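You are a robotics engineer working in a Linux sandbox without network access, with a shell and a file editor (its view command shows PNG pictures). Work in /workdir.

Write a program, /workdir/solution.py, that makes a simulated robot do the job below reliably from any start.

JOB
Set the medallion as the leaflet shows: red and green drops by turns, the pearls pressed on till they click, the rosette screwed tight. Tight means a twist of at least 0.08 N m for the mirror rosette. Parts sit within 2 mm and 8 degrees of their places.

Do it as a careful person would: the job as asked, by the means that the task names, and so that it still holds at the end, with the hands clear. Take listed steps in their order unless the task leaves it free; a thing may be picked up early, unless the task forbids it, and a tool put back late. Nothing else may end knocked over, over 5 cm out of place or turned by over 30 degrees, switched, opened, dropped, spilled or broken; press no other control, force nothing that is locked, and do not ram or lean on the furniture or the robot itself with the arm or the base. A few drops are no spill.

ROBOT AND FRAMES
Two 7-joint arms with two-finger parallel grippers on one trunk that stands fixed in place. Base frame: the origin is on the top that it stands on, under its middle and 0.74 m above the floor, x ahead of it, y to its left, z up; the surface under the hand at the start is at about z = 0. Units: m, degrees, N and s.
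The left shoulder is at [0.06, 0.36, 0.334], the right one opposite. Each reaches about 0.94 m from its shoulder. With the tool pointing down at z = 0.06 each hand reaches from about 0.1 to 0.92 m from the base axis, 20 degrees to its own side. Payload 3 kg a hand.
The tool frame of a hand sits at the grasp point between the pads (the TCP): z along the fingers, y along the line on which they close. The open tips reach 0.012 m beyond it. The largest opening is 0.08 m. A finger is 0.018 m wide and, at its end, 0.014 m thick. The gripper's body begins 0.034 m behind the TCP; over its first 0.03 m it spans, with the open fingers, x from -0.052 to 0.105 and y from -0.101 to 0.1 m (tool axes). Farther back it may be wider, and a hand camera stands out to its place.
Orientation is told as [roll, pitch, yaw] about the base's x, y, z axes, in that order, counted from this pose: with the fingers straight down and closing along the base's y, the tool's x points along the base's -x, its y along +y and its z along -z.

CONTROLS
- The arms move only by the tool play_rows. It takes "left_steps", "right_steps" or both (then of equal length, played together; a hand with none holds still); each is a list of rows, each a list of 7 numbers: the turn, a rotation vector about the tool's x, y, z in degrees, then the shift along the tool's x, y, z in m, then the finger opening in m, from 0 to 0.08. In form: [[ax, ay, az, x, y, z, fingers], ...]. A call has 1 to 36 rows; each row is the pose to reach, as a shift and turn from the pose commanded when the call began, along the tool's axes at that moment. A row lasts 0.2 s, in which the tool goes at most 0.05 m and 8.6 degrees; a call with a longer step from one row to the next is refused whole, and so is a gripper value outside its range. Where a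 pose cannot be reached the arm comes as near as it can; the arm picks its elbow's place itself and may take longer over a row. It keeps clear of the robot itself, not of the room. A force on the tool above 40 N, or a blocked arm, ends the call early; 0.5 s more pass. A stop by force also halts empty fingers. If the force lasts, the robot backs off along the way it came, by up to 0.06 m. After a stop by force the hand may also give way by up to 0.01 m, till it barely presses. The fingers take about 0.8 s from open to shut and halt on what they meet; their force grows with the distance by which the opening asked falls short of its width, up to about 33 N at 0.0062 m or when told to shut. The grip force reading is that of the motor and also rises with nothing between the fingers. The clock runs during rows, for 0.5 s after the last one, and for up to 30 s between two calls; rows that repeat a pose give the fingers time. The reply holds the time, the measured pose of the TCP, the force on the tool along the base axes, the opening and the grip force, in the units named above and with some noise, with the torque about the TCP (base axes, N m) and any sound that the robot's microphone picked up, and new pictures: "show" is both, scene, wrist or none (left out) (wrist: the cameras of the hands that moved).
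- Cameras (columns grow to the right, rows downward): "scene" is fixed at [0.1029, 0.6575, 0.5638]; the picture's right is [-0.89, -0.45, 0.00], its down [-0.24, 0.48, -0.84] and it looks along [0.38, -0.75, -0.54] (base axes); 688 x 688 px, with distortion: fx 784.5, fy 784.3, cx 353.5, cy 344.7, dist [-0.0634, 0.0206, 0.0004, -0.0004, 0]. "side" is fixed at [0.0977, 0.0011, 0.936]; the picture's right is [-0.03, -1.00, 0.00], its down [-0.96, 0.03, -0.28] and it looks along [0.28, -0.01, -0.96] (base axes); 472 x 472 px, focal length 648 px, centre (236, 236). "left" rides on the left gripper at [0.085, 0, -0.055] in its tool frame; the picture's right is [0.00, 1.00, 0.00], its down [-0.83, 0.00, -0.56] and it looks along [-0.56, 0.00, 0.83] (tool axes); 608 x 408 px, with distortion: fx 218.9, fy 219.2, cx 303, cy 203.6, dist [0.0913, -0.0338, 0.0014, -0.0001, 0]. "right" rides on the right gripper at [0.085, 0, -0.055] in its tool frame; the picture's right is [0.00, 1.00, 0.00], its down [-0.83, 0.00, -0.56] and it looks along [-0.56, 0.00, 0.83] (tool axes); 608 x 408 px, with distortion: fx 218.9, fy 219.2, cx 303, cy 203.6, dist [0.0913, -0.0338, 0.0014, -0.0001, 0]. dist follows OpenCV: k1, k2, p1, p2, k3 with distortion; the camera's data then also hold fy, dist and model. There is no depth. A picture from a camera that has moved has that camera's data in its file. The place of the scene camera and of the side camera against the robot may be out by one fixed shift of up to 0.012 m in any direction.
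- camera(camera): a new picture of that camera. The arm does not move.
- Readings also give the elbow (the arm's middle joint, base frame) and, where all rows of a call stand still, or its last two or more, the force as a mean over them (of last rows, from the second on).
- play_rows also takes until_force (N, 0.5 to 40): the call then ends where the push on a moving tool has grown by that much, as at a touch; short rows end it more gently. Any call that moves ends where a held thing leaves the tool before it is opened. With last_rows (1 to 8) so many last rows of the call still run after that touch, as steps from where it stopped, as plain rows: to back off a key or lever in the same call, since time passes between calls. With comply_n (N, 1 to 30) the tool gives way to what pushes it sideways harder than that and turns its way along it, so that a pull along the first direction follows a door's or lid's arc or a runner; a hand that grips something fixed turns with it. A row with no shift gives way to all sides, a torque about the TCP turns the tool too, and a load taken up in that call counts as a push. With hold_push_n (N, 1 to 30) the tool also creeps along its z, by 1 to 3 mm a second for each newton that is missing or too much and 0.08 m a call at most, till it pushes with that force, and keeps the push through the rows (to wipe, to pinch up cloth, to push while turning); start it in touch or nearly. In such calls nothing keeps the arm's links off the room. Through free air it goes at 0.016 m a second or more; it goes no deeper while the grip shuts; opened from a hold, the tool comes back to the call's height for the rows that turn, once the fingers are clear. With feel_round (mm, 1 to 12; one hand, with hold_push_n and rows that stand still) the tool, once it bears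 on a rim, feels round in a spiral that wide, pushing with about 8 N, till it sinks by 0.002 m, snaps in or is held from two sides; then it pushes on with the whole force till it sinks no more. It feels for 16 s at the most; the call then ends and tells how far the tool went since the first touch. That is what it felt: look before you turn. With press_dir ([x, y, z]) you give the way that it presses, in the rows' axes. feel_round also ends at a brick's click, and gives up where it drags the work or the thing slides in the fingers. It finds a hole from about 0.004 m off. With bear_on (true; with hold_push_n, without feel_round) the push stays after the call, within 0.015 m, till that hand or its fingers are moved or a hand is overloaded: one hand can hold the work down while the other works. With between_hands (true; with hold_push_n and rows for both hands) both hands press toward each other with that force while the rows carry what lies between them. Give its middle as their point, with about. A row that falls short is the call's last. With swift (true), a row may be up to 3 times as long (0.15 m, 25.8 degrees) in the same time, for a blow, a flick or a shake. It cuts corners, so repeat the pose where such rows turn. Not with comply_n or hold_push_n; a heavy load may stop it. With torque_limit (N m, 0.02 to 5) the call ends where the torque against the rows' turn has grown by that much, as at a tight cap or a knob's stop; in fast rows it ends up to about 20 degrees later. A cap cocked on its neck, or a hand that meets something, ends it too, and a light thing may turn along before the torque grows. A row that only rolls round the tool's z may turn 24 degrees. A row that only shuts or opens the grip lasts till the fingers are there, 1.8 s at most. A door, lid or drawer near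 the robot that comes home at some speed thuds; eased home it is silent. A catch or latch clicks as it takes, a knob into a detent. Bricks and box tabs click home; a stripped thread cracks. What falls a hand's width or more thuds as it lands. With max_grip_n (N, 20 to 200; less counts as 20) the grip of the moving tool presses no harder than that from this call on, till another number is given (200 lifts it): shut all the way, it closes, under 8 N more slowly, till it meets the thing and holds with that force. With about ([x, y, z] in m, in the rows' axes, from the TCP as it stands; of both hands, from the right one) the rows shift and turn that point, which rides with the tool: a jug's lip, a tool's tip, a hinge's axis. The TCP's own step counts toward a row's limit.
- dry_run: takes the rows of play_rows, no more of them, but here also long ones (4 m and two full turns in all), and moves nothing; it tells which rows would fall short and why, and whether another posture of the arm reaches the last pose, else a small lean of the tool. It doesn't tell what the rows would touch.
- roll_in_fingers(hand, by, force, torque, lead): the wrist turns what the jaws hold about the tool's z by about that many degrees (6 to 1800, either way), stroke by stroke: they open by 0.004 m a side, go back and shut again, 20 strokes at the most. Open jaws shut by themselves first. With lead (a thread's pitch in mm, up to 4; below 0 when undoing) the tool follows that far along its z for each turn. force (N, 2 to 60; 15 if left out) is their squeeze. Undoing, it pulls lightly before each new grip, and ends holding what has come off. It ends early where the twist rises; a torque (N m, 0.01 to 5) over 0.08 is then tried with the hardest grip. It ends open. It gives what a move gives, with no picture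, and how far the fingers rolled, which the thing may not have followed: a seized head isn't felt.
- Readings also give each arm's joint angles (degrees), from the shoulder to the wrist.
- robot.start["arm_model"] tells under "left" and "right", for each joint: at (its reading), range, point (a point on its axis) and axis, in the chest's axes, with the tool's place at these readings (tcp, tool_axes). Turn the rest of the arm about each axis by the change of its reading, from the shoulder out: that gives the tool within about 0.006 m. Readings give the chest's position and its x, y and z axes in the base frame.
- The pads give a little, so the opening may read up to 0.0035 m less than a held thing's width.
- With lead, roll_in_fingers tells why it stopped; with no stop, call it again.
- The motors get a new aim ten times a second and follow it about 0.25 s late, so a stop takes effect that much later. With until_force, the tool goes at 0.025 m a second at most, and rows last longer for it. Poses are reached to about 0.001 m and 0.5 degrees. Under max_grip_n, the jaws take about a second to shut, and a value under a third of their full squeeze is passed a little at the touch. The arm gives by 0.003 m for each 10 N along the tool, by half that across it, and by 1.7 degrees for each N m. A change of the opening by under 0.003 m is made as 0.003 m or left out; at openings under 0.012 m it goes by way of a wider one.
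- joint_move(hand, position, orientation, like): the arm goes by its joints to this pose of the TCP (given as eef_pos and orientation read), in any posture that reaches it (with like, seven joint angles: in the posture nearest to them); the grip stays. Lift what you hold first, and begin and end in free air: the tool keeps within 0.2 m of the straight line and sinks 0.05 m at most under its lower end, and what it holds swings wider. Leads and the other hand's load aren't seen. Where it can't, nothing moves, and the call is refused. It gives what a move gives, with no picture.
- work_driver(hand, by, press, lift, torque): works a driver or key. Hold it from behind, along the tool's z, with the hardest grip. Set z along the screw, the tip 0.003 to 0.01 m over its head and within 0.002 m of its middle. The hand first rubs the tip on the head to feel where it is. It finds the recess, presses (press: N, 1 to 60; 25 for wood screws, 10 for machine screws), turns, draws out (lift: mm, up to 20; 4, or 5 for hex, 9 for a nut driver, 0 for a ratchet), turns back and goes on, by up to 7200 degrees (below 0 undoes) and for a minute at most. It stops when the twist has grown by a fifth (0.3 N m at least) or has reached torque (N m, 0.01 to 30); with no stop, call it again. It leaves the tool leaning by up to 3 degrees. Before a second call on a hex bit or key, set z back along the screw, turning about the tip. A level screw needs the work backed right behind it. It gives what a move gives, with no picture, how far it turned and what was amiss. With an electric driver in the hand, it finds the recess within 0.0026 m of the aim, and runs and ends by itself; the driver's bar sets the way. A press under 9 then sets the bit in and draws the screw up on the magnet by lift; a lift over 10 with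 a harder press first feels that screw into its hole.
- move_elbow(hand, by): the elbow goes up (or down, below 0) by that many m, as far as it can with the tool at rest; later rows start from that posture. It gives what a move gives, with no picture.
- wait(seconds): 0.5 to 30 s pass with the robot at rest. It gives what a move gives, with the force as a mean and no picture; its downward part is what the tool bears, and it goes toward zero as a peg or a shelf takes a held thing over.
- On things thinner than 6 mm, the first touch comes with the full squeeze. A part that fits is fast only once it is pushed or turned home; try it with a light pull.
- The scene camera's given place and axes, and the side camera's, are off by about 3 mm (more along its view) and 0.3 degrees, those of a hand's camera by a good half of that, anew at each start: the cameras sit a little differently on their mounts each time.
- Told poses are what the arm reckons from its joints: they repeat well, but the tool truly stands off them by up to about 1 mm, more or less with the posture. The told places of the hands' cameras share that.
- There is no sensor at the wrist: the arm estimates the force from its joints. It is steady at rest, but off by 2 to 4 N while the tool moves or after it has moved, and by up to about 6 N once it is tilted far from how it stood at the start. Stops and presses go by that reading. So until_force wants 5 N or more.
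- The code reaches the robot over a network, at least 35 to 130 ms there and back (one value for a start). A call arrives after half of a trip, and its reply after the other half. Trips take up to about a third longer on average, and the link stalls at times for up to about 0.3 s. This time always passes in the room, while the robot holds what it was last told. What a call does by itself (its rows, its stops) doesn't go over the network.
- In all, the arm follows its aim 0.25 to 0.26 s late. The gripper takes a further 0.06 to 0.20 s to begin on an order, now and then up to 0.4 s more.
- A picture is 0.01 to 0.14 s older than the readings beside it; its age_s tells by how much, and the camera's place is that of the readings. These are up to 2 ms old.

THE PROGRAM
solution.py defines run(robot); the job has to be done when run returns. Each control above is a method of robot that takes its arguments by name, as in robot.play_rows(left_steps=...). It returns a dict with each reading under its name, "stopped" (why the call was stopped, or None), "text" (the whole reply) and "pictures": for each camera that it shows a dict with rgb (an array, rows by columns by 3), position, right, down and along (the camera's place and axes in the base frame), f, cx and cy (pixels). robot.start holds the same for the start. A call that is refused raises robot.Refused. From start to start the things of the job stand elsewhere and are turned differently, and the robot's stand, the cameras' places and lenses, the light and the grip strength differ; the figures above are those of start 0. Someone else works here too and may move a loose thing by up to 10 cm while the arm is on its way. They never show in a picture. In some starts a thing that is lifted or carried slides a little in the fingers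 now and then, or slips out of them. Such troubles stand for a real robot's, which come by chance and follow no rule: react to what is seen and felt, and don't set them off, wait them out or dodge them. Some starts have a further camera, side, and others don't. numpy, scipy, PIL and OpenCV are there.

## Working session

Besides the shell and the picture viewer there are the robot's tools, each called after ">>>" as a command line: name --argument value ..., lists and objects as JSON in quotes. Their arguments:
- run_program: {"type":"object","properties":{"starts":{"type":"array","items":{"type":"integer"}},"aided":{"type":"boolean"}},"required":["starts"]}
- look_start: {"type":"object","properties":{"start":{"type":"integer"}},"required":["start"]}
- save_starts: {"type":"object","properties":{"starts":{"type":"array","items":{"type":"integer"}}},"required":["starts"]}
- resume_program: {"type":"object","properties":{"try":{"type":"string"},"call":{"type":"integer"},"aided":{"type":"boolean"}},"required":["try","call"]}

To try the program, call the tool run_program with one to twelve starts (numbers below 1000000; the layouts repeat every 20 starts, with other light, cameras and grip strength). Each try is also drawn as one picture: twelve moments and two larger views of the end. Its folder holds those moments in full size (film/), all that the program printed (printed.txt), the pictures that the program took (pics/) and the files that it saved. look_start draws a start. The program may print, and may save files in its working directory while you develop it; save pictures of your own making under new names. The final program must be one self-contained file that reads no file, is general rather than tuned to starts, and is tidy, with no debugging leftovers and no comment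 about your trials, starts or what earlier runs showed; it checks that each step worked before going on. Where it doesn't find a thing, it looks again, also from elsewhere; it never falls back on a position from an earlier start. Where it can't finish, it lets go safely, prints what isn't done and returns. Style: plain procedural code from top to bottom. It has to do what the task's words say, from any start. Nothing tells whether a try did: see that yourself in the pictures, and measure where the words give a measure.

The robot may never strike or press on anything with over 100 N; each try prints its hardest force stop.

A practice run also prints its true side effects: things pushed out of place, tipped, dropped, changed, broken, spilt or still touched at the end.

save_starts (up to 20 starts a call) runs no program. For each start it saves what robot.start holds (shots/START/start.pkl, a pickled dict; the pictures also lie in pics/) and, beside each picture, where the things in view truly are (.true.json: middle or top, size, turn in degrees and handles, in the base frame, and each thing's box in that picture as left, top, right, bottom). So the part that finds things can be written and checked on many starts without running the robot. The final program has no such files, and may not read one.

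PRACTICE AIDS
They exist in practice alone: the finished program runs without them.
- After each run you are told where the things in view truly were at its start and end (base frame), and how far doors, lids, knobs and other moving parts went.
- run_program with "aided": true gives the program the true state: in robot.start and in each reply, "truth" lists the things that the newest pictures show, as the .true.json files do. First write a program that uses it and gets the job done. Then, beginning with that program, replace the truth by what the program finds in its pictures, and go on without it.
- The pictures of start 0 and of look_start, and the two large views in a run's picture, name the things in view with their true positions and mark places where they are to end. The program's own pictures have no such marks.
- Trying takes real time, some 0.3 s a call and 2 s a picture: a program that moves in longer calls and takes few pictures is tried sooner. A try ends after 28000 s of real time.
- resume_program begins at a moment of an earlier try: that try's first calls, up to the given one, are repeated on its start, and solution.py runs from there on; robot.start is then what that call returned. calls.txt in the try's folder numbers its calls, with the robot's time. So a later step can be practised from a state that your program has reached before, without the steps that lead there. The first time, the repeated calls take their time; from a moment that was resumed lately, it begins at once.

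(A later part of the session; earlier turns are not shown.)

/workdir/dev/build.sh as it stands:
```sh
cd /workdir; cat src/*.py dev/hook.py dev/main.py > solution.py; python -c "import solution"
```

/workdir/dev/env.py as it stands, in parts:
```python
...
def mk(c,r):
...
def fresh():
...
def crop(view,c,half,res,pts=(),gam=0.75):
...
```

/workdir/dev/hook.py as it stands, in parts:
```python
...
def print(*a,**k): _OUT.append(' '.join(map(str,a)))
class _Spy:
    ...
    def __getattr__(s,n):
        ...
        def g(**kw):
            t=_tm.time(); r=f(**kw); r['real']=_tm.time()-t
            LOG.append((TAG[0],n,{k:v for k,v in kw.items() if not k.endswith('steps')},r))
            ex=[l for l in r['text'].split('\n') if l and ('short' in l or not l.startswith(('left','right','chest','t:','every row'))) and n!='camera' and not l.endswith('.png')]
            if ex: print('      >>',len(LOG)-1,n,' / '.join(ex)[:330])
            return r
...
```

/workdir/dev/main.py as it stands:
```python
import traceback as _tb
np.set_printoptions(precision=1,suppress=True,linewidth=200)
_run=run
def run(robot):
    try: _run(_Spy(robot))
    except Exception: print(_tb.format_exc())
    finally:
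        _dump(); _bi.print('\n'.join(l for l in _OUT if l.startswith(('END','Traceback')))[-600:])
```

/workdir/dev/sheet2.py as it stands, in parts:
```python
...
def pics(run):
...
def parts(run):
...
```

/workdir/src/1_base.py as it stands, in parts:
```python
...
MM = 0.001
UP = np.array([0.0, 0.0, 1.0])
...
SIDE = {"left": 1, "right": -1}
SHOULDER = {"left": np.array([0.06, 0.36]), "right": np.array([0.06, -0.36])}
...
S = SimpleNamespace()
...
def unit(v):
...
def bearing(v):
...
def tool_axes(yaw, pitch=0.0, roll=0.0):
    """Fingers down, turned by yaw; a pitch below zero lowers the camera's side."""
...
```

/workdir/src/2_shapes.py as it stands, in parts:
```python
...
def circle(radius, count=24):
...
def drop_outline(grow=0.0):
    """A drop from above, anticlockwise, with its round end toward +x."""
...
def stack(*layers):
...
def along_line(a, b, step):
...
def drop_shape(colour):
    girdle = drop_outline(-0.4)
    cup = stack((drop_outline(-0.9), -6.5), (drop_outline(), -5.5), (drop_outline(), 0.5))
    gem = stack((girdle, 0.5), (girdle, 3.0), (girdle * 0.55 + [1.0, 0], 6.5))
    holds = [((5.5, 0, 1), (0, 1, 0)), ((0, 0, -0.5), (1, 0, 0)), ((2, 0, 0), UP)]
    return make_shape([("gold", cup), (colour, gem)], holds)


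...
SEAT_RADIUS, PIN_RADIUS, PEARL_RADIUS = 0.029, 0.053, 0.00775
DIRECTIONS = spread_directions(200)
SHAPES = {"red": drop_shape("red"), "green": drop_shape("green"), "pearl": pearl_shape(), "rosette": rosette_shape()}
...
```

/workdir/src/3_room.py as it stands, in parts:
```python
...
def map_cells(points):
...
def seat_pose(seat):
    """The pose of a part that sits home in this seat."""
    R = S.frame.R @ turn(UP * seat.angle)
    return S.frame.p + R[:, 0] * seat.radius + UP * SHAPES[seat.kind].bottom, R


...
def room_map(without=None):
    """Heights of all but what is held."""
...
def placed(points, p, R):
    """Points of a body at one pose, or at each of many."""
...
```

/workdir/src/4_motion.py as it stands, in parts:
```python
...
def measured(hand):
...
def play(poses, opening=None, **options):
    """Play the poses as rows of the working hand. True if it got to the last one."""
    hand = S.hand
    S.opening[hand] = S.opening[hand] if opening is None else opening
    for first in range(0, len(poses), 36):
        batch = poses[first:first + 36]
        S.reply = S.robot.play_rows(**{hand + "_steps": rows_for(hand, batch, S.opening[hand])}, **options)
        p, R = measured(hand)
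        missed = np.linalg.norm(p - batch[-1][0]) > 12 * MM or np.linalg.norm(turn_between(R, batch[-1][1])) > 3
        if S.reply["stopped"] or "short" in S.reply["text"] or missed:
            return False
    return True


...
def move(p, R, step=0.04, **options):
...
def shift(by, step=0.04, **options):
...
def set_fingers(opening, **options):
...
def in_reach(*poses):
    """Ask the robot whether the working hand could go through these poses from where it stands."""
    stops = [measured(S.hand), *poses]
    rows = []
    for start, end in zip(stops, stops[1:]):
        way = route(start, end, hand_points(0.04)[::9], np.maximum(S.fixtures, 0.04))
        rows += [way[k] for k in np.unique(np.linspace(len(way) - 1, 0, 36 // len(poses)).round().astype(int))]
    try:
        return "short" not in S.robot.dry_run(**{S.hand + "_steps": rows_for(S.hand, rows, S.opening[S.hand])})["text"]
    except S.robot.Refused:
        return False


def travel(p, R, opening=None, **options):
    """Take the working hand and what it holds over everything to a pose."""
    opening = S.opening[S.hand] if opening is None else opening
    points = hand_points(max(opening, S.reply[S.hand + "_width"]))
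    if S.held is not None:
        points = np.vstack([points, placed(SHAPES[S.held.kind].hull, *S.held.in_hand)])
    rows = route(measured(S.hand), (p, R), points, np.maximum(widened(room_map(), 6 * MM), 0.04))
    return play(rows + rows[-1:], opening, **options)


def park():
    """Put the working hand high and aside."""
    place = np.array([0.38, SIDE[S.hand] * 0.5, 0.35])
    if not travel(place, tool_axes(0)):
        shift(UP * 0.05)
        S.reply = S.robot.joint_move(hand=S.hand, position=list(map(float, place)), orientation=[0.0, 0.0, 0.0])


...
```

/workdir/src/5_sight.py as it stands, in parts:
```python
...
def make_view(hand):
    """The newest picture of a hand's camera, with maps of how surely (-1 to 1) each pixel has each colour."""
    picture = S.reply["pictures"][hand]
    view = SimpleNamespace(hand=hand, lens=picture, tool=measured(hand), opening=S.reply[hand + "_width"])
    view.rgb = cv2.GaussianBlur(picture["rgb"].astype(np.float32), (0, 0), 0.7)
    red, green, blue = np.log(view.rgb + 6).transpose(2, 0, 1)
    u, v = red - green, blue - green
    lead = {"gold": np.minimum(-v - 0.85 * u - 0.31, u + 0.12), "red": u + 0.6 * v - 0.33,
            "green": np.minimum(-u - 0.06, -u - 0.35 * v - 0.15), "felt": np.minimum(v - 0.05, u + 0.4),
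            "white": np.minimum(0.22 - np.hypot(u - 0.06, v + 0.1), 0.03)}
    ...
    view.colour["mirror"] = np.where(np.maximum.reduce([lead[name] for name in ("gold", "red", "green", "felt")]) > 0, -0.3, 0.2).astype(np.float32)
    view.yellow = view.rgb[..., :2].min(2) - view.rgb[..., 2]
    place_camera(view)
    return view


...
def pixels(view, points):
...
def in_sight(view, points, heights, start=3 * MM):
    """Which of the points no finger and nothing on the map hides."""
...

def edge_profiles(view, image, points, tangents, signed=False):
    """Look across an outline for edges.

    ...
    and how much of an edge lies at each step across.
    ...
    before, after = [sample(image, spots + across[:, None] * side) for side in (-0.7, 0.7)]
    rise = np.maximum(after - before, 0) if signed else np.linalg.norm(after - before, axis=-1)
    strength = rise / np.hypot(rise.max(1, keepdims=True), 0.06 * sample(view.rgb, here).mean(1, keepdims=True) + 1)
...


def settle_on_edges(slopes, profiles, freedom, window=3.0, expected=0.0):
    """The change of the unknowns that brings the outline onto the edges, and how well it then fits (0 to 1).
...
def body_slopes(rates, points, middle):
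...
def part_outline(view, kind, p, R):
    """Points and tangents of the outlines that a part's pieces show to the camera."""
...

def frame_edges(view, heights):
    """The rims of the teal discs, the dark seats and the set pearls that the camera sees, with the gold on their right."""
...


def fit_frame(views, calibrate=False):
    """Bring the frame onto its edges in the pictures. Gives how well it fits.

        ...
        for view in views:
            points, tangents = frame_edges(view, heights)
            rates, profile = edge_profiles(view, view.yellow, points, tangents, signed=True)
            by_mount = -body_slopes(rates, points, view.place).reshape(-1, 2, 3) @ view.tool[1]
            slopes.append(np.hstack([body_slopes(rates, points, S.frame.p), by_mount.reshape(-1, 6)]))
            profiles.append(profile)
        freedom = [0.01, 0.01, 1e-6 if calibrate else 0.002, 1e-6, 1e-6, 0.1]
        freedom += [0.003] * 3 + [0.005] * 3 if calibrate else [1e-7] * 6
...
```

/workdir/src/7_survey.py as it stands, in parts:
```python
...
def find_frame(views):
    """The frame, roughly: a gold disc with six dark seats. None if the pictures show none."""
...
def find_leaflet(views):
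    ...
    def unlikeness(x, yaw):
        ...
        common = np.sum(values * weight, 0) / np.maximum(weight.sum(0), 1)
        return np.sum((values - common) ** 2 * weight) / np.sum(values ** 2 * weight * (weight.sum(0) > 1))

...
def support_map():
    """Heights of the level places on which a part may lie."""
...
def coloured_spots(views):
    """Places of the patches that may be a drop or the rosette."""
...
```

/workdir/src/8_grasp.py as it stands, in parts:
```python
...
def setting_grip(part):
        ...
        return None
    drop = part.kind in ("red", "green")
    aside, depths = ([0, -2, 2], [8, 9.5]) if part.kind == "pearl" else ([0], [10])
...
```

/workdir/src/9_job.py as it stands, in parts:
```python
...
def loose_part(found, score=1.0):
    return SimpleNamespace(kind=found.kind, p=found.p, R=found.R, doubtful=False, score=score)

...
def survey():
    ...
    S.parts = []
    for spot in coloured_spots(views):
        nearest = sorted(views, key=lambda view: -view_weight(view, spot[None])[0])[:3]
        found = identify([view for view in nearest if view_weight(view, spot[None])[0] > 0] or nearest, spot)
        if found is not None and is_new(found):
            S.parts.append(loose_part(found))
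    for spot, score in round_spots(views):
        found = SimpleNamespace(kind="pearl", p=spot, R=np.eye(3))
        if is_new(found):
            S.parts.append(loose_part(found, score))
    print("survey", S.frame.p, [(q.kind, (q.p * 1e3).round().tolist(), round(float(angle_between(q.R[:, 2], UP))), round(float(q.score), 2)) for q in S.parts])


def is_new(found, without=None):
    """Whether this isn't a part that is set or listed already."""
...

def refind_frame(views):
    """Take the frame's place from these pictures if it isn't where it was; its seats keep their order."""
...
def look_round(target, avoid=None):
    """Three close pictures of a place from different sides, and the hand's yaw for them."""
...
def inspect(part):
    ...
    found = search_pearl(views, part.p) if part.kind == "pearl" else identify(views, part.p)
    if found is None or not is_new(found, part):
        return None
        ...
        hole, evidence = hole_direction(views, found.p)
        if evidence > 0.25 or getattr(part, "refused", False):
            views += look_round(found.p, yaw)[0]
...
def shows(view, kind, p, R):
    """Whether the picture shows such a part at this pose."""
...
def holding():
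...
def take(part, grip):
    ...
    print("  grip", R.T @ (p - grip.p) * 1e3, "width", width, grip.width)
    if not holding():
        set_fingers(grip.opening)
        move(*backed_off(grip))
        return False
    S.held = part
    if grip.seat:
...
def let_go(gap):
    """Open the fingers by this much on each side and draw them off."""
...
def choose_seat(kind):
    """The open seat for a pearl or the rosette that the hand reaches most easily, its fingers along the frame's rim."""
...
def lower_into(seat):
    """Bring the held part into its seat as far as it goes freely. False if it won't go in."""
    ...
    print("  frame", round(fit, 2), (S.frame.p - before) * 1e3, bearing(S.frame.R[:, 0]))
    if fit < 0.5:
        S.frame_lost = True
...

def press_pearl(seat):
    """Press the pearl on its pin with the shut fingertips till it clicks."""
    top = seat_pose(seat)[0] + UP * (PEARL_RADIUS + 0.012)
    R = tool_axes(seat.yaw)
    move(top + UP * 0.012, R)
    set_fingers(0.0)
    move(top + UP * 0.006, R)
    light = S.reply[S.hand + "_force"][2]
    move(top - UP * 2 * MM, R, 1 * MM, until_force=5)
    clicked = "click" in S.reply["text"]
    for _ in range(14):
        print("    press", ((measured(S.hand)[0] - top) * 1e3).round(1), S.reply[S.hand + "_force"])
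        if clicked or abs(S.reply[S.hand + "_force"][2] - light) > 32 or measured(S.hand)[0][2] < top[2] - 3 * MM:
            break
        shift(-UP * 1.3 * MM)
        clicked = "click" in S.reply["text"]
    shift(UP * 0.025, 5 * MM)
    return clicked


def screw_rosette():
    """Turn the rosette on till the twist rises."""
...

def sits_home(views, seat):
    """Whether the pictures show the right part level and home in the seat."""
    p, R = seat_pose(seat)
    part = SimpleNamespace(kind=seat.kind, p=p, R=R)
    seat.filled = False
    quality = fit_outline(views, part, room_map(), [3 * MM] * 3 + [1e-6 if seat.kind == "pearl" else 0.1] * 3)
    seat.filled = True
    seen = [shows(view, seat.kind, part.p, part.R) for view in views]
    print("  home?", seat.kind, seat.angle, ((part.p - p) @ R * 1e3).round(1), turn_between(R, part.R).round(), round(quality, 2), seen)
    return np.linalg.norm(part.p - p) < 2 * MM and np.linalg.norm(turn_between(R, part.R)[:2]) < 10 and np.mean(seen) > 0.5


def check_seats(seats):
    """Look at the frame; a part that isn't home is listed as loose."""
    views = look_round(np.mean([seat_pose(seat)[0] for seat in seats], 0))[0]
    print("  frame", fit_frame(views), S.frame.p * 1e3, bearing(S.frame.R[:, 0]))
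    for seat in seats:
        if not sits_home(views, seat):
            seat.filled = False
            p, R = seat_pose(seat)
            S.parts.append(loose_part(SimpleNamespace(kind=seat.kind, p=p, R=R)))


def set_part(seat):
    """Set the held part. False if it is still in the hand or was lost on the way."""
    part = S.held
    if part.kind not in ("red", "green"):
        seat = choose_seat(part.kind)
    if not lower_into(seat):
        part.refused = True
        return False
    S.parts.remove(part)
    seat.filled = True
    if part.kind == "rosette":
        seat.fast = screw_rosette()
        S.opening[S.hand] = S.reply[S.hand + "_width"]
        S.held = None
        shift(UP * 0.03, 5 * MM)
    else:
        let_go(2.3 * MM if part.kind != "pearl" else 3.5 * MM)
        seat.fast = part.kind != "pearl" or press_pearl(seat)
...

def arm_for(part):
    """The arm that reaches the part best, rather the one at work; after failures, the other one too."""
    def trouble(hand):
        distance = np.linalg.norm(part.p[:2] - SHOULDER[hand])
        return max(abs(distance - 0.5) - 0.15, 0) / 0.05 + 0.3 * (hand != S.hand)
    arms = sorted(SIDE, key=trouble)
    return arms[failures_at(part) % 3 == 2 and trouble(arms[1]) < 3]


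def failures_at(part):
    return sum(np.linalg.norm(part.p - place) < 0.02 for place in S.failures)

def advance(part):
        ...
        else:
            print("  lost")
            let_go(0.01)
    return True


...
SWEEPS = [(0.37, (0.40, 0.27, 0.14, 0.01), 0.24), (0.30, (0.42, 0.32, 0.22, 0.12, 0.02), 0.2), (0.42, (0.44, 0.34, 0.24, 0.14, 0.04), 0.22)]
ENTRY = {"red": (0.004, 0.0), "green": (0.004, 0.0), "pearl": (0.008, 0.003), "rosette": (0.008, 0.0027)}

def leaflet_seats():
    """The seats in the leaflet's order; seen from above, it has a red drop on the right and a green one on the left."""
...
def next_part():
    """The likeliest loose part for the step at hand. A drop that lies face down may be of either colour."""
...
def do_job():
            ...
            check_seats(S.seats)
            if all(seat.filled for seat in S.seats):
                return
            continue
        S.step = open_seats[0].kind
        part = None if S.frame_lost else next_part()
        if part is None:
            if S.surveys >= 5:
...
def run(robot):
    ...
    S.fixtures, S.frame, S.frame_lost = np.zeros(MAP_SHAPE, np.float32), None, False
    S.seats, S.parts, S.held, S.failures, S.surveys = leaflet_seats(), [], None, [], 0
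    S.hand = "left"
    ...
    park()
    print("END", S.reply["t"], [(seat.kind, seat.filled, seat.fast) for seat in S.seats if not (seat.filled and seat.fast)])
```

View /workdir/v/a.png

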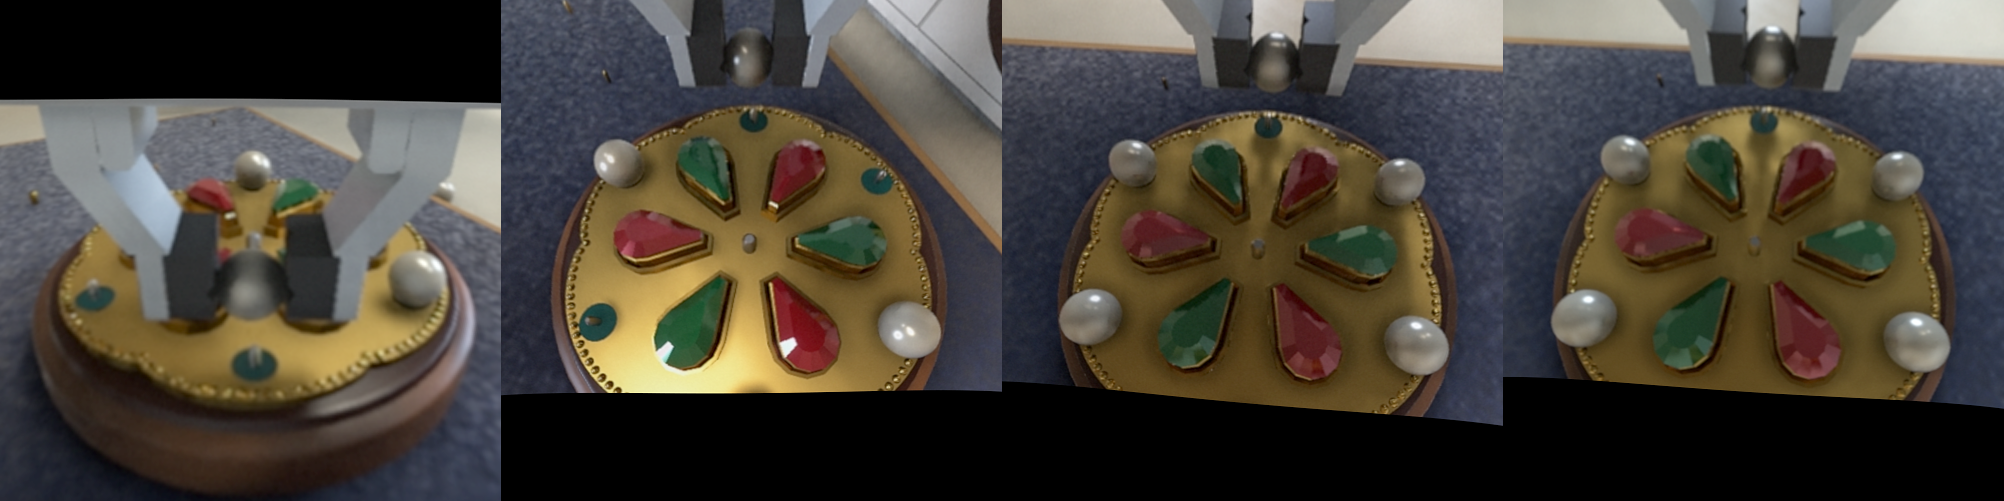

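```bash
cd /workdir
python - <<'E'
import re
def sub(f,a,b,n=1):
    s=open(f).read(); assert s.count(a)>=1,(f,a); open(f,'w').write(s.replace(a,b) if n==0 else s.replace(a,b,n))
f='src/2_shapes.py'
sub(f,'''    girdle = drop_outline(-0.4)
    cup = stack((drop_outline(-0.9), -6.5), (drop_outline(), -5.5), (drop_outline(), 0.5))
    gem = stack((girdle, 0.5), (girdle, 3.0), (girdle * 0.55 + [1.0, 0], 6.5))
''','''    cup = stack((drop_outline(-0.9), -6.5), (drop_outline(), -5.5), (drop_outline(), 0.5))
''')
sub(f,'(colour, gem)','(colour, GEM)')
sub(f,'DIRECTIONS = spread','GEM = stack((drop_outline(-0.4), 0.5), (drop_outline(-0.4), 3.0), (drop_outline(-0.4) * 0.55 + [1.0, 0], 6.5))\nDIRECTIONS = spread')
f='src/3_room.py'
sub(f,'UP * SHAPES[seat.kind].bottom, R','UP * (SHAPES[seat.kind].bottom + 2 * MM * (seat.kind == "pearl")), R')
f='src/4_motion.py'
sub(f,'    S.opening[hand] = S.opening[hand] if opening is None else opening\n','    S.opening[hand] = np.clip(S.opening[hand] if opening is None else opening, 0, 0.08)\n')
sub(f,'''        p, R = measured(hand)
        missed''','''        S.snaps += "snap" in S.reply["text"] or "click" in S.reply["text"]
        p, R = measured(hand)
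        missed''')
sub(f,'np.maximum(S.fixtures, 0.04))','np.maximum(S.fixtures, 0.05))')
sub(f,'6 * MM), 0.04))','6 * MM), 0.05))')
sub(f,'''    """Put the working hand high and aside."""
    place = np.array([0.38, SIDE[S.hand] * 0.5, 0.35])
    if not travel(place, tool_axes(0)):
        shift(UP * 0.05)
        S.reply = S.robot.joint_move(hand=S.hand, position=list(map(float, place)), orientation=[0.0, 0.0, 0.0])
''','''    """Put the working hand aside, well over the table and with the wrist under anything that hangs on the wall."""
    side = SIDE[S.hand]
    place = np.array([0.38, side * 0.5, 0.24])
    if not travel(place, tool_axes(-side * 60)):
        p, R = measured(S.hand)
        move(np.array([min(p[0], 0.42), p[1], 0.24]), R)
        S.reply = S.robot.joint_move(hand=S.hand, position=place.tolist(), orientation=[0.0, 0.0, -side * 60.0],
                                     like=S.robot.start[S.hand + "_joint angles"])
''')
f='src/5_sight.py'
s=open(f).read()
a=s.index('def frame_edges'); b=s.index('def fit_frame')
s=s[:a]+'''def seat_outline(view, seat):
    """Points and tangents round what a seat shows: its part, or else its teal disc or dark floor."""
    p, R = seat_pose(seat)
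    if seat.filled and seat.kind not in DROPS:
        return part_outline(view, seat.kind, p, R)
    if seat.filled:
        corners = placed(GEM, p, R)
        loop = corners[cv2.convexHull(pixels(view, corners), clockwise=True, returnPoints=False)[:, 0]]
    else:
        loop = placed(stack((drop_outline(0.7), 1.3) if seat.kind in DROPS else (circle(5.5), 1.0)), [*p[:2], S.frame.p[2]], R)
    points, tangents = [], []
    for a, b in zip(loop, np.roll(loop, -1, 0)):
        wall_hides_floor = seat.kind in DROPS and not seat.filled and np.cross(b - a, view.place - a)[2] < 0
        side = along_line(a, b, 1.5 * MM) + UP * 1.3 * MM * wall_hides_floor
        points, tangents = points + list(side), tangents + [unit(b - a)] * len(side)
    return np.array(points), np.array(tangents)


def seat_edges(view, seat, heights):
    """The points of a seat's outline that the camera sees, with their edge profiles."""
    points, tangents = seat_outline(view, seat)
    keep = in_sight(view, points, heights)
    gold_outside = seat.kind in DROPS or not seat.filled
    return points[keep], *edge_profiles(view, view.yellow if gold_outside else view.rgb, points[keep], tangents[keep], gold_outside)


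'''+s[b:]
s=s.replace('''            points, tangents = frame_edges(view, heights)
            rates, profile = edge_profiles(view, view.yellow, points, tangents, signed=True)
''','''            edges = [seat_edges(view, seat, heights) for seat in S.seats if seat.kind != "rosette"]
            points, rates, profile = map(np.vstack, zip(*edges))
''').replace('1e-6 if calibrate else 0.002','1e-6 if calibrate else 0.001')
open(f,'w').write(s)
sub('src/1_base.py','LENS = ','DROPS = ("red", "green")\nLENS = ')
for f in ('src/8_grasp.py','src/9_job.py'):
    sub(f,'in ("red", "green")','in DROPS',0)
sub('src/7_survey.py','''        return np.sum((values - common) ** 2 * weight) / np.sum(values ** 2 * weight * (weight.sum(0) > 1))''',
'''        return (np.sum((values - common) ** 2 * weight) + 1) / (np.sum(values ** 2 * weight * (weight.sum(0) > 1)) + 1)''')
E
cat > dev/t11.py <<'E'
exec(open('/workdir/dev/env.py').read())
run='009_start40'
P=sh.pics(run)
fresh()
V=[mk(c,r) for i,tag,c,p,r in P if 4<=i<=7]
S.frame=find_frame(V)
fit_frame([mk(c,r) for i,tag,c,p,r in P if 8<=i<=11],True)
fit_frame([mk(c,r) for i,tag,c,p,r in P if 17<=i<=20 and c=='left'],True)
print(S.frame.p*1e3,bearing(S.frame.R[:,0]))
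def fill(pearls):
    for s in S.seats: s.filled=s.kind in DROPS or (s.kind=='pearl' and s.angle in pearls)
ims=[]
for i,tag,c,p,r in P:
    if i in (572,606,648,675,634,635,636,654,657,658,660,664,665):
        fill([120,300,240]+[60]*(i>620))
        v=mk(c,r); q=fit_frame([v]); print(i,c,round(q,2),S.frame.p*1e3,bearing(S.frame.R[:,0]))
        if i in (572,606,648,635):
            H=room_map(); ims.append(crop(v,S.frame.p,0.075,0.0003,[(seat_edges(v,s,H)[0],(0,255,255)) for s in S.seats[:12]]))
cv2.imwrite('/workdir/v/a.png',cv2.cvtColor(np.hstack(ims),cv2.COLOR_RGB2BGR))
E
python dev/t11.py
```

```text
[369.08 -39.5   34.  ] -0.07248817340505037
572 left 0.69 [368.66 -38.16  33.93] -0.20466313784540524
606 right 0.74 [369.32 -37.92  34.05] -0.3656210994815864
634 right 0.72 [369.59 -38.07  34.56] -0.19679027496057186
635 right 0.66 [370.05 -37.83  34.25] -0.1653264706773871
636 right 0.69 [369.82 -37.89  34.34] -0.3057301465800537
648 right 0.75 [369.3  -37.8   33.96] -0.33104896743825757
654 right 0.0 [369.3 -37.8  34. ] -0.33104896743825757
657 right 0.77 [369.19 -37.64  33.24] -0.1321974677696026
658 right 0.74 [369.74 -38.31  34.61] -0.09511027434808166
660 left 0.0 [369.74 -38.31  34.  ] -0.09511027434808166
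664 left 0.78 [368.25 -38.82  34.27] -0.649065116501087
665 left 0.67 [369.33 -38.55  34.85] -0.39801111121983446
675 left 0.74 [368.87 -39.24  35.41] -0.5774671380425491
```

View /workdir/v/a.png

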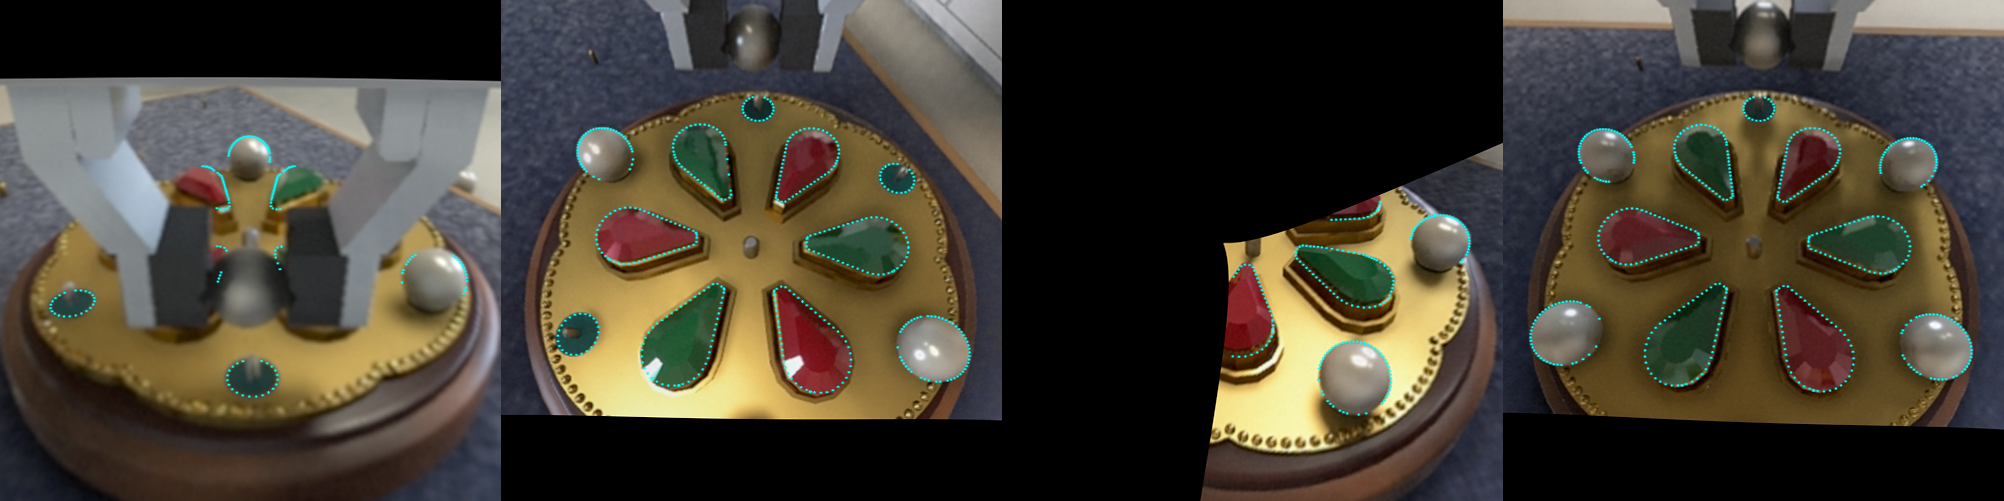

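```bash
cd /workdir && cat > dev/t12.py <<'E'
exec(open('/workdir/dev/env.py').read())
import re
run='009_start40'
P=sh.pics(run)
fresh()
V=[mk(c,r) for i,tag,c,p,r in P if 4<=i<=7]
S.frame=find_frame(V)
fit_frame([mk(c,r) for i,tag,c,p,r in P if 8<=i<=11],True)
fit_frame([mk(c,r) for i,tag,c,p,r in P if 17<=i<=20 and c=='left'],True)
T={i:(c,r) for i,tag,c,p,r in P}
L=open(f'/workdir/runs/{run}/out.txt').read().split('\n'); last=0
def misfit(views,seat):
    heights=room_map(); p=seat_pose(seat)[0]
    points,rates,profile=map(np.vstack,zip(*[seat_edges(v,seat,heights) for v in views]))
    return settle_on_edges(body_slopes(rates,points,p),profile,[3*MM]*3+[0.1 if seat.kind in DROPS else 1e-6]*3,4)
for l in L:
    m=re.match(r'\s+>> (\d+)',l)
    if m: last=int(m.group(1))
    if 'home?' in l:
        k,a=l.split()[1:3]; seat=[s for s in S.seats if s.kind==k and s.angle==int(a)][0]; seat.filled=True
        V=[mk(*T[i]) for i in range(last-2,last+1)]
        q=fit_frame(V); ch,qq=misfit(V,seat); R=seat_pose(seat)[1]
        s=f'{k} {a} frame {q:.2f} {S.frame.p*1e3} | {ch[:3]@R*1e3} {np.degrees(ch[3:]@R).round()} {qq:.2f}'
        for d in ([0,0,3],[3,0,2],[0,6,0]):
            S.frame.p=S.frame.p-R@d*MM; ch,qq=misfit(V,seat); S.frame.p=S.frame.p+R@d*MM
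            s+=f' | {np.linalg.norm(ch[:3])*1e3:.1f} {np.degrees(np.linalg.norm(ch[3:])):.0f} {qq:.2f}'
        print(s)
E
python dev/t12.py
```

```text
red -90 frame 0.80 [369.14 -39.62  34.1 ] | [0.53 0.14 0.56] [3. 4. 0.] 0.73 | 3.6 4 0.64 | 1.8 21 0.46 | 2.7 14 0.27
red 30 frame 0.80 [369.33 -39.47  34.43] | [0.21 0.27 0.19] [-2. -2. -1.] 0.68 | 2.9 4 0.59 | 1.8 20 0.51 | 1.5 14 0.20
red 150 frame 0.77 [369.48 -39.59  34.2 ] | [-0.46  0.23  0.38] [ 6.  3. -1.] 0.68 | 3.2 10 0.62 | 2.5 17 0.60 | 4.4 5 0.34
red 150 frame 0.74 [368.65 -39.78  33.74] | [ 0.53 -0.01  0.07] [ 3. -0.  1.] 0.70 | 1.7 16 0.62 | 2.7 20 0.53 | 4.5 5 0.36
red 150 frame 0.77 [368.46 -40.15  34.24] | [ 0.42 -0.36  0.74] [ 4.  4. -1.] 0.70 | 3.3 12 0.61 | 2.2 20 0.52 | 4.8 24 0.34
red 150 frame 0.78 [368.62 -39.3   33.69] | [ 0.46 -0.17  0.35] [ 1.  1. -0.] 0.71 | 2.2 13 0.61 | 2.6 15 0.54 | 4.1 14 0.28
red 150 frame 0.79 [368.78 -39.82  34.05] | [-0.49 -0.11  0.27] [3. 1. 0.] 0.72 | 3.1 6 0.67 | 2.9 8 0.64 | 3.0 14 0.26
red 150 frame 0.78 [368.77 -38.92  33.79] | [ 0.35 -0.27  0.44] [ 6.  4. -1.] 0.70 | 3.2 10 0.61 | 2.4 20 0.55 | 4.5 6 0.40
red 150 frame 0.78 [368.66 -38.83  34.05] | [ 0.37 -0.37  0.27] [ 9.  2. -1.] 0.72 | 3.2 12 0.64 | 2.7 18 0.51 | 4.7 24 0.34
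red 150 frame 0.79 [368.1  -38.57  34.26] | [ 0.28 -0.02  0.42] [ 9.  3. -1.] 0.68 | 1.7 20 0.64 | 2.7 20 0.57 | 4.4 5 0.38
green 90 frame 0.74 [368.06 -38.82  34.3 ] | [ 0.41 -0.19  0.09] [-11.   5.   5.] 0.63 | 2.6 14 0.55 | 2.7 23 0.52 | 6.0 13 0.40
green -30 frame 0.73 [367.99 -38.63  34.44] | [ 0.36 -0.02 -1.16] [-15.   3.   5.] 0.56 | 1.6 22 0.56 | 1.6 24 0.50 | 2.5 9 0.38
green -150 frame 0.64 [367.96 -38.74  34.33] | [-0.59 -0.38 -0.99] [ 6. -9. -0.] 0.53 | 2.8 7 0.47 | 1.5 16 0.50 | 3.4 6 0.36
green -150 frame 0.65 [368.11 -38.61  34.35] | [-0.11 -0.2  -1.41] [ 13. -10.   4.] 0.58 | 1.2 20 0.58 | 2.4 19 0.54 | 3.8 7 0.36
pearl 120 frame 0.73 [368.56 -38.4   34.13] | [-0.   -0.01 -0.04] [-0.  0. -0.] 0.84 | 2.9 0 0.82 | 3.0 0 0.61 | 1.9 0 0.49
pearl 300 frame 0.70 [368.65 -38.27  33.86] | [0.   0.1  0.11] [-0. -0. -0.] 0.84 | 3.1 0 0.83 | 2.8 0 0.69 | 3.3 0 0.45
pearl 240 frame 0.71 [368.95 -37.91  33.61] | [ 0.14 -0.05  0.11] [-0. -0.  0.] 0.84 | 3.1 0 0.83 | 2.7 0 0.66 | 1.8 0 0.30
pearl 60 frame 0.69 [369.7  -37.88  34.17] | [ 0.11  0.06 -0.27] [-0. -0.  0.] 0.83 | 2.7 0 0.83 | 3.0 0 0.63 | 1.9 0 0.43
```

```bash
cd /workdir && python - <<'E'
def sub(f,a,b,n=1):
    s=open(f).read(); assert s.count(a)>=1,(f,a); open(f,'w').write(s.replace(a,b) if n==0 else s.replace(a,b,n))
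sub('src/5_sight.py','''    gold_outside = seat.kind in DROPS or not seat.filled
    return points[keep], *edge_profiles(view, view.yellow if gold_outside else view.rgb, points[keep], tangents[keep], gold_outside)
''','''    image = view.yellow if not seat.filled else view.hue[seat.kind] if seat.kind in DROPS else view.rgb
    return points[keep], *edge_profiles(view, image, points[keep], tangents[keep])
''')
sub('src/5_sight.py','''    view.yellow = view.rgb[..., :2].min(2) - view.rgb[..., 2]
''','''    view.yellow = view.rgb[..., :2].min(2) - view.rgb[..., 2]
    view.hue = {name: -100 * np.clip(lead[name], -0.3, 0.3) for name in DROPS}
''')
sub('src/5_sight.py','tangents, signed=False):','tangents):')
sub('src/5_sight.py','if signed else','if image.ndim == 2 else')
E
sed -i 's/\[0.1 if seat.kind in DROPS else 1e-6\]\*3/[1e-6]*3/' dev/t12.py; python dev/t12.py; python dev/t11.py
```

```text
red -90 frame 0.80 [369.13 -39.6   34.08] | [0.45 0.14 0.27] [ 0.  0. -0.] 0.63 | 3.5 0 0.57 | 3.4 0 0.40 | 4.2 0 0.19
red 30 frame 0.77 [369.32 -39.5   34.39] | [0.25 0.53 0.59] [ 0. -0.  0.] 0.56 | 3.5 0 0.48 | 1.7 0 0.46 | 2.5 0 0.07
red 150 frame 0.78 [369.46 -39.59  34.22] | [-0.27  0.23  0.24] [0. 0. 0.] 0.64 | 3.3 0 0.56 | 3.3 0 0.47 | 4.3 0 0.17
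red 150 frame 0.74 [368.63 -39.79  33.73] | [ 0.78 -0.   -0.09] [-0.  0.  0.] 0.64 | 3.0 0 0.59 | 3.0 0 0.40 | 4.2 0 0.19
red 150 frame 0.77 [368.45 -40.15  34.19] | [ 0.58 -0.35  0.55] [ 0.  0. -0.] 0.61 | 3.6 0 0.54 | 3.1 0 0.36 | 4.2 0 0.19
red 150 frame 0.78 [368.6  -39.33  33.66] | [ 0.47 -0.23  0.16] [0. 0. 0.] 0.64 | 3.2 0 0.57 | 3.2 0 0.42 | 4.2 0 0.18
red 150 frame 0.80 [368.78 -39.81  34.02] | [-0.29 -0.06  0.05] [0. 0. 0.] 0.69 | 3.1 0 0.63 | 3.1 0 0.51 | 4.4 0 0.16
red 150 frame 0.78 [368.76 -38.92  33.75] | [ 0.47 -0.29  0.37] [0. 0. 0.] 0.64 | 3.4 0 0.56 | 3.3 0 0.38 | 4.3 0 0.19
red 150 frame 0.78 [368.65 -38.84  34.02] | [ 0.47 -0.4   0.31] [0. 0. 0.] 0.63 | 3.4 0 0.57 | 3.3 0 0.37 | 4.1 0 0.19
red 150 frame 0.79 [368.1  -38.56  34.2 ] | [ 0.43 -0.03  0.36] [0. 0. 0.] 0.62 | 3.4 0 0.53 | 3.4 0 0.36 | 4.1 0 0.18
green 90 frame 0.75 [368.1  -38.79  34.29] | [0.55 0.04 0.4 ] [-0.  0. -0.] 0.68 | 3.4 0 0.58 | 3.5 0 0.41 | 4.6 0 0.12
green -30 frame 0.72 [367.93 -38.6   34.43] | [-0.27 -0.19  0.28] [-0. -0.  0.] 0.66 | 3.4 0 0.61 | 3.3 0 0.52 | 3.7 0 0.17
green -150 frame 0.67 [367.94 -38.74  34.42] | [-0.39 -0.48  0.3 ] [ 0. -0. -0.] 0.63 | 3.4 0 0.58 | 2.1 0 0.52 | 4.0 0 0.27
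green -150 frame 0.69 [368.05 -38.62  34.54] | [0.3  0.12 0.06] [ 0. -0. -0.] 0.68 | 3.1 0 0.59 | 2.5 0 0.43 | 3.9 0 0.32
pearl 120 frame 0.74 [368.58 -38.41  34.23] | [ 0.   -0.01 -0.12] [-0.  0. -0.] 0.84 | 2.8 0 0.82 | 2.9 0 0.61 | 1.9 0 0.49
pearl 300 frame 0.69 [368.52 -38.24  33.86] | [0.08 0.2  0.1 ] [-0. -0. -0.] 0.84 | 3.1 0 0.83 | 2.8 0 0.67 | 3.2 0 0.43
pearl 240 frame 0.72 [368.93 -37.91  33.76] | [ 0.12 -0.03 -0.05] [-0.  0.  0.] 0.84 | 2.9 0 0.83 | 2.8 0 0.67 | 1.5 0 0.30
pearl 60 frame 0.70 [369.6  -37.89  34.14] | [ 0.16 -0.05 -0.22] [-0. -0.  0.] 0.83 | 2.7 0 0.84 | 3.0 0 0.61 | 2.0 0 0.43
[369.08 -39.5   34.  ] -0.07248817340505037
572 left 0.73 [368.81 -38.13  33.86] -0.07252851130727703
606 right 0.77 [369.2  -37.95  34.05] -0.32666834809259465
634 right 0.79 [369.55 -37.94  34.32] -0.18662799281297174
635 right 0.63 [370.19 -37.78  34.39] -0.17980006631661463
636 right 0.69 [369.49 -37.81  34.22] -0.1805079425691339
648 right 0.77 [369.29 -37.81  34.07] -0.3292654267254388
654 right 0.0 [369.29 -37.81  34.  ] -0.3292654267254388
657 right 0.79 [369.21 -37.7   33.17] -0.11882945762416196
658 right 0.83 [369.61 -38.24  34.44] -0.1966073062239698
660 left 0.0 [369.61 -38.24  34.  ] -0.1966073062239698
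664 left 0.78 [368.34 -38.92  34.04] -0.5689732183698945
665 left 0.61 [369.3  -38.49  35.  ] -0.4086113094340354
675 left 0.75 [368.87 -39.26  35.5 ] -0.5769403376534714
```

```bash
cd /workdir && python - <<'E'
def sub(f,a,b,n=1):
    s=open(f).read(); assert s.count(a)>=1,(f,a); open(f,'w').write(s.replace(a,b) if n==0 else s.replace(a,b,n))
def between(f,a,b,new):
    s=open(f).read(); i=s.index(a); j=s.index(b,i) if b else len(s); open(f,'w').write(s[:i]+new+s[j:])
f='src/9_job.py'
sub(f,'''    for spot in coloured_spots(views):
        nearest''','''    for spot in filter(is_new, coloured_spots(views)):
        nearest''')
sub(f,'if found is not None and is_new(found):','if found is not None and is_new(found.p):')
sub(f,'''        found = SimpleNamespace(kind="pearl", p=spot, R=np.eye(3))
        if is_new(found):
            S.parts.append(loose_part(found, score))
''','''        if is_new(spot):
            S.parts.append(loose_part(SimpleNamespace(kind="pearl", p=spot, R=np.eye(3)), score))
''')
between(f,'def is_new','def refind_frame','''def is_new(place, without=None):
    """Whether no part that is set or listed lies at this place."""
    known = [part.p for part in S.parts if part is not without] + [seat_pose(seat)[0] for seat in S.seats if seat.filled]
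    return all(np.linalg.norm((place - p)[:2]) > 9 * MM for p in known)


''')
sub(f,'not is_new(found, part)','not is_new(found.p, part)')
sub(f,'doubtful=False, score=score','doubtful=False, refused=False, score=score')
sub(f,'getattr(part, "refused", False)','part.refused')
sub(f,'''        if not holding():
            return False
        if height < (entry + rest) / 2 - 0.3 * MM:
            return True
''','''        if rest + 1.2 * MM < height < entry - 0.8 * MM:
            shift(-UP * 2 * MM)
            height = measured(S.hand)[0][2] - p[2]
            print("    pushed", round(height * 1e3, 1), S.reply[S.hand + "_force"])
        if not holding():
            return False
        if height < (entry + rest) / 2:
            return True
''')
between(f,'def press_pearl','def screw_rosette','''def press_pearl(seat):
    """Press the pearl on its pin with the shut fingertips till it clicks."""
    top = seat_pose(seat)[0] + UP * (PEARL_RADIUS + 0.012)
    R, snaps = tool_axes(seat.yaw), S.snaps
    move(top + UP * 0.012, R)
    set_fingers(0.0)
    move(top + UP * 0.005, R)
    light = S.reply[S.hand + "_force"][2]
    move(top - UP * 3 * MM, R, 1 * MM, until_force=5)
    for _ in range(16):
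        if S.snaps > snaps or S.reply[S.hand + "_force"][2] - light > 31 or measured(S.hand)[0][2] < top[2] - 4 * MM:
            break
        shift(-UP * 1.3 * MM)
    print("    press", ((measured(S.hand)[0] - top) * 1e3).round(1), S.reply[S.hand + "_force"], S.snaps - snaps)
    shift(UP * 0.025, 5 * MM)


''')
between(f,'def sits_home','def arm_for','''def sits_home(views, seat):
    """Whether the pictures show the right part home in the seat."""
    heights = room_map()
    _, rates, profiles = map(np.vstack, zip(*[seat_edges(view, seat, heights) for view in views]))
    off, quality = settle_on_edges(rates, profiles, [3 * MM] * 3, 4)
    seen = [shows(view, seat.kind, *seat_pose(seat)) for view in views]
    print("  home?", seat.kind, seat.angle, (off @ seat_pose(seat)[1] * 1e3).round(1), round(quality, 2), np.mean(seen))
    return np.linalg.norm(off) < 1.6 * MM and quality > 0.3 and np.mean(seen) > 0.5


def check_seats(seats):
    """Look at the frame. A part that isn't home, and hasn't clicked or come tight, is listed as loose."""
    views = look_round(np.mean([seat_pose(seat)[0] for seat in seats], 0))[0]
    fit = fit_frame(views)
    print("  frame", round(fit, 2), S.frame.p * 1e3, bearing(S.frame.R[:, 0]))
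    S.frame_lost = fit < 0.45
    for seat in seats:
        if not (S.frame_lost or sits_home(views, seat) or seat.fast):
            seat.filled = False
            p, R = seat_pose(seat)
            S.parts.append(loose_part(SimpleNamespace(kind=seat.kind, p=p, R=R)))


def set_part(seat):
    """Set the held part. False if it is still in the hand or was lost on the way."""
    part, snaps = S.held, S.snaps
    if part.kind not in DROPS:
        seat = choose_seat(part.kind)
    if not lower_into(seat):
        part.refused = True
        return False
    S.parts.remove(part)
    seat.filled = True
    if part.kind == "rosette":
        seat.fast = screw_rosette()
        S.opening[S.hand] = S.reply[S.hand + "_width"]
        S.held = None
        shift(UP * 0.03, 5 * MM)
    else:
        let_go(2.3 * MM if part.kind in DROPS else 3.5 * MM)
    if part.kind == "pearl":
        press_pearl(seat)
        seat.fast = S.snaps > snaps
    check_seats([seat])
    return True


''')
between(f,'def arm_for','def failures_at','''def arm_for(part):
    """The arm that reaches the part best, rather the one at work; after failures, the other one too."""
    def trouble(hand):
        distance = np.linalg.norm(part.p[:2] - SHOULDER[hand])
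        across = -SIDE[hand] * part.p[1]
        return max(abs(distance - 0.5) - 0.15, 0) / 0.05 + max(across - 0.2, 0) / 0.025 + 0.3 * (hand != S.hand)
    first, second = sorted(SIDE, key=trouble)
    return second if failures_at(part) % 3 == 2 and trouble(second) < 3 else first


''')
sub(f,'''            print("  lost")
            let_go(0.01)
''','''            print("  lost")
            let_go(0.01)
            part.p[2] = support_map()[map_cells(part.p)] + 6 * MM
''')
sub(f,'"pearl": (0.008, 0.003)','"pearl": (0.006, 0.001)')
sub(f,'if fit < 0.5:','if fit < 0.45:')
sub(f,'''            if all(seat.filled for seat in S.seats):
                return
            continue
        S.step = open_seats[0].kind
        part = None if S.frame_lost else next_part()
''','''            if all(seat.filled for seat in S.seats) and not S.frame_lost:
                return
            if not S.frame_lost:
                continue
        else:
            S.step = open_seats[0].kind
        part = None if S.frame_lost else next_part()
''')
sub(f,'S.failures, S.surveys = leaflet_seats(), [], None, [], 0','S.failures, S.surveys, S.snaps = leaflet_seats(), [], None, [], 0, 0')
sub(f,'if not (seat.filled and seat.fast)])','if not (seat.filled and (seat.fast or seat.kind in DROPS))])')
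f='dev/hook.py'
sub(f,"('left','right','chest','t:','every row')","('left','right','chest','t:','every row','stops so far')")
sub(f,"            if ex: print(","            ex=[l.replace('the force on the tool changed by as much as was asked; the commanded pose now lies on the row\\'s line, as far along as the tool got','touch') for l in ex]\n            if ex: print(")
sub(f,"l.startswith(('END','Traceback'))","l.startswith(('END','Traceback')) or 'leant' in l or 'blocked' in l")
E
bash dev/build.sh
```

```text
Traceback (most recent call last):
  File "<stdin>", line 142, in <module>
  File "<stdin>", line 2, in sub
AssertionError: ('dev/hook.py', "l.startswith(('END','Traceback'))")
```

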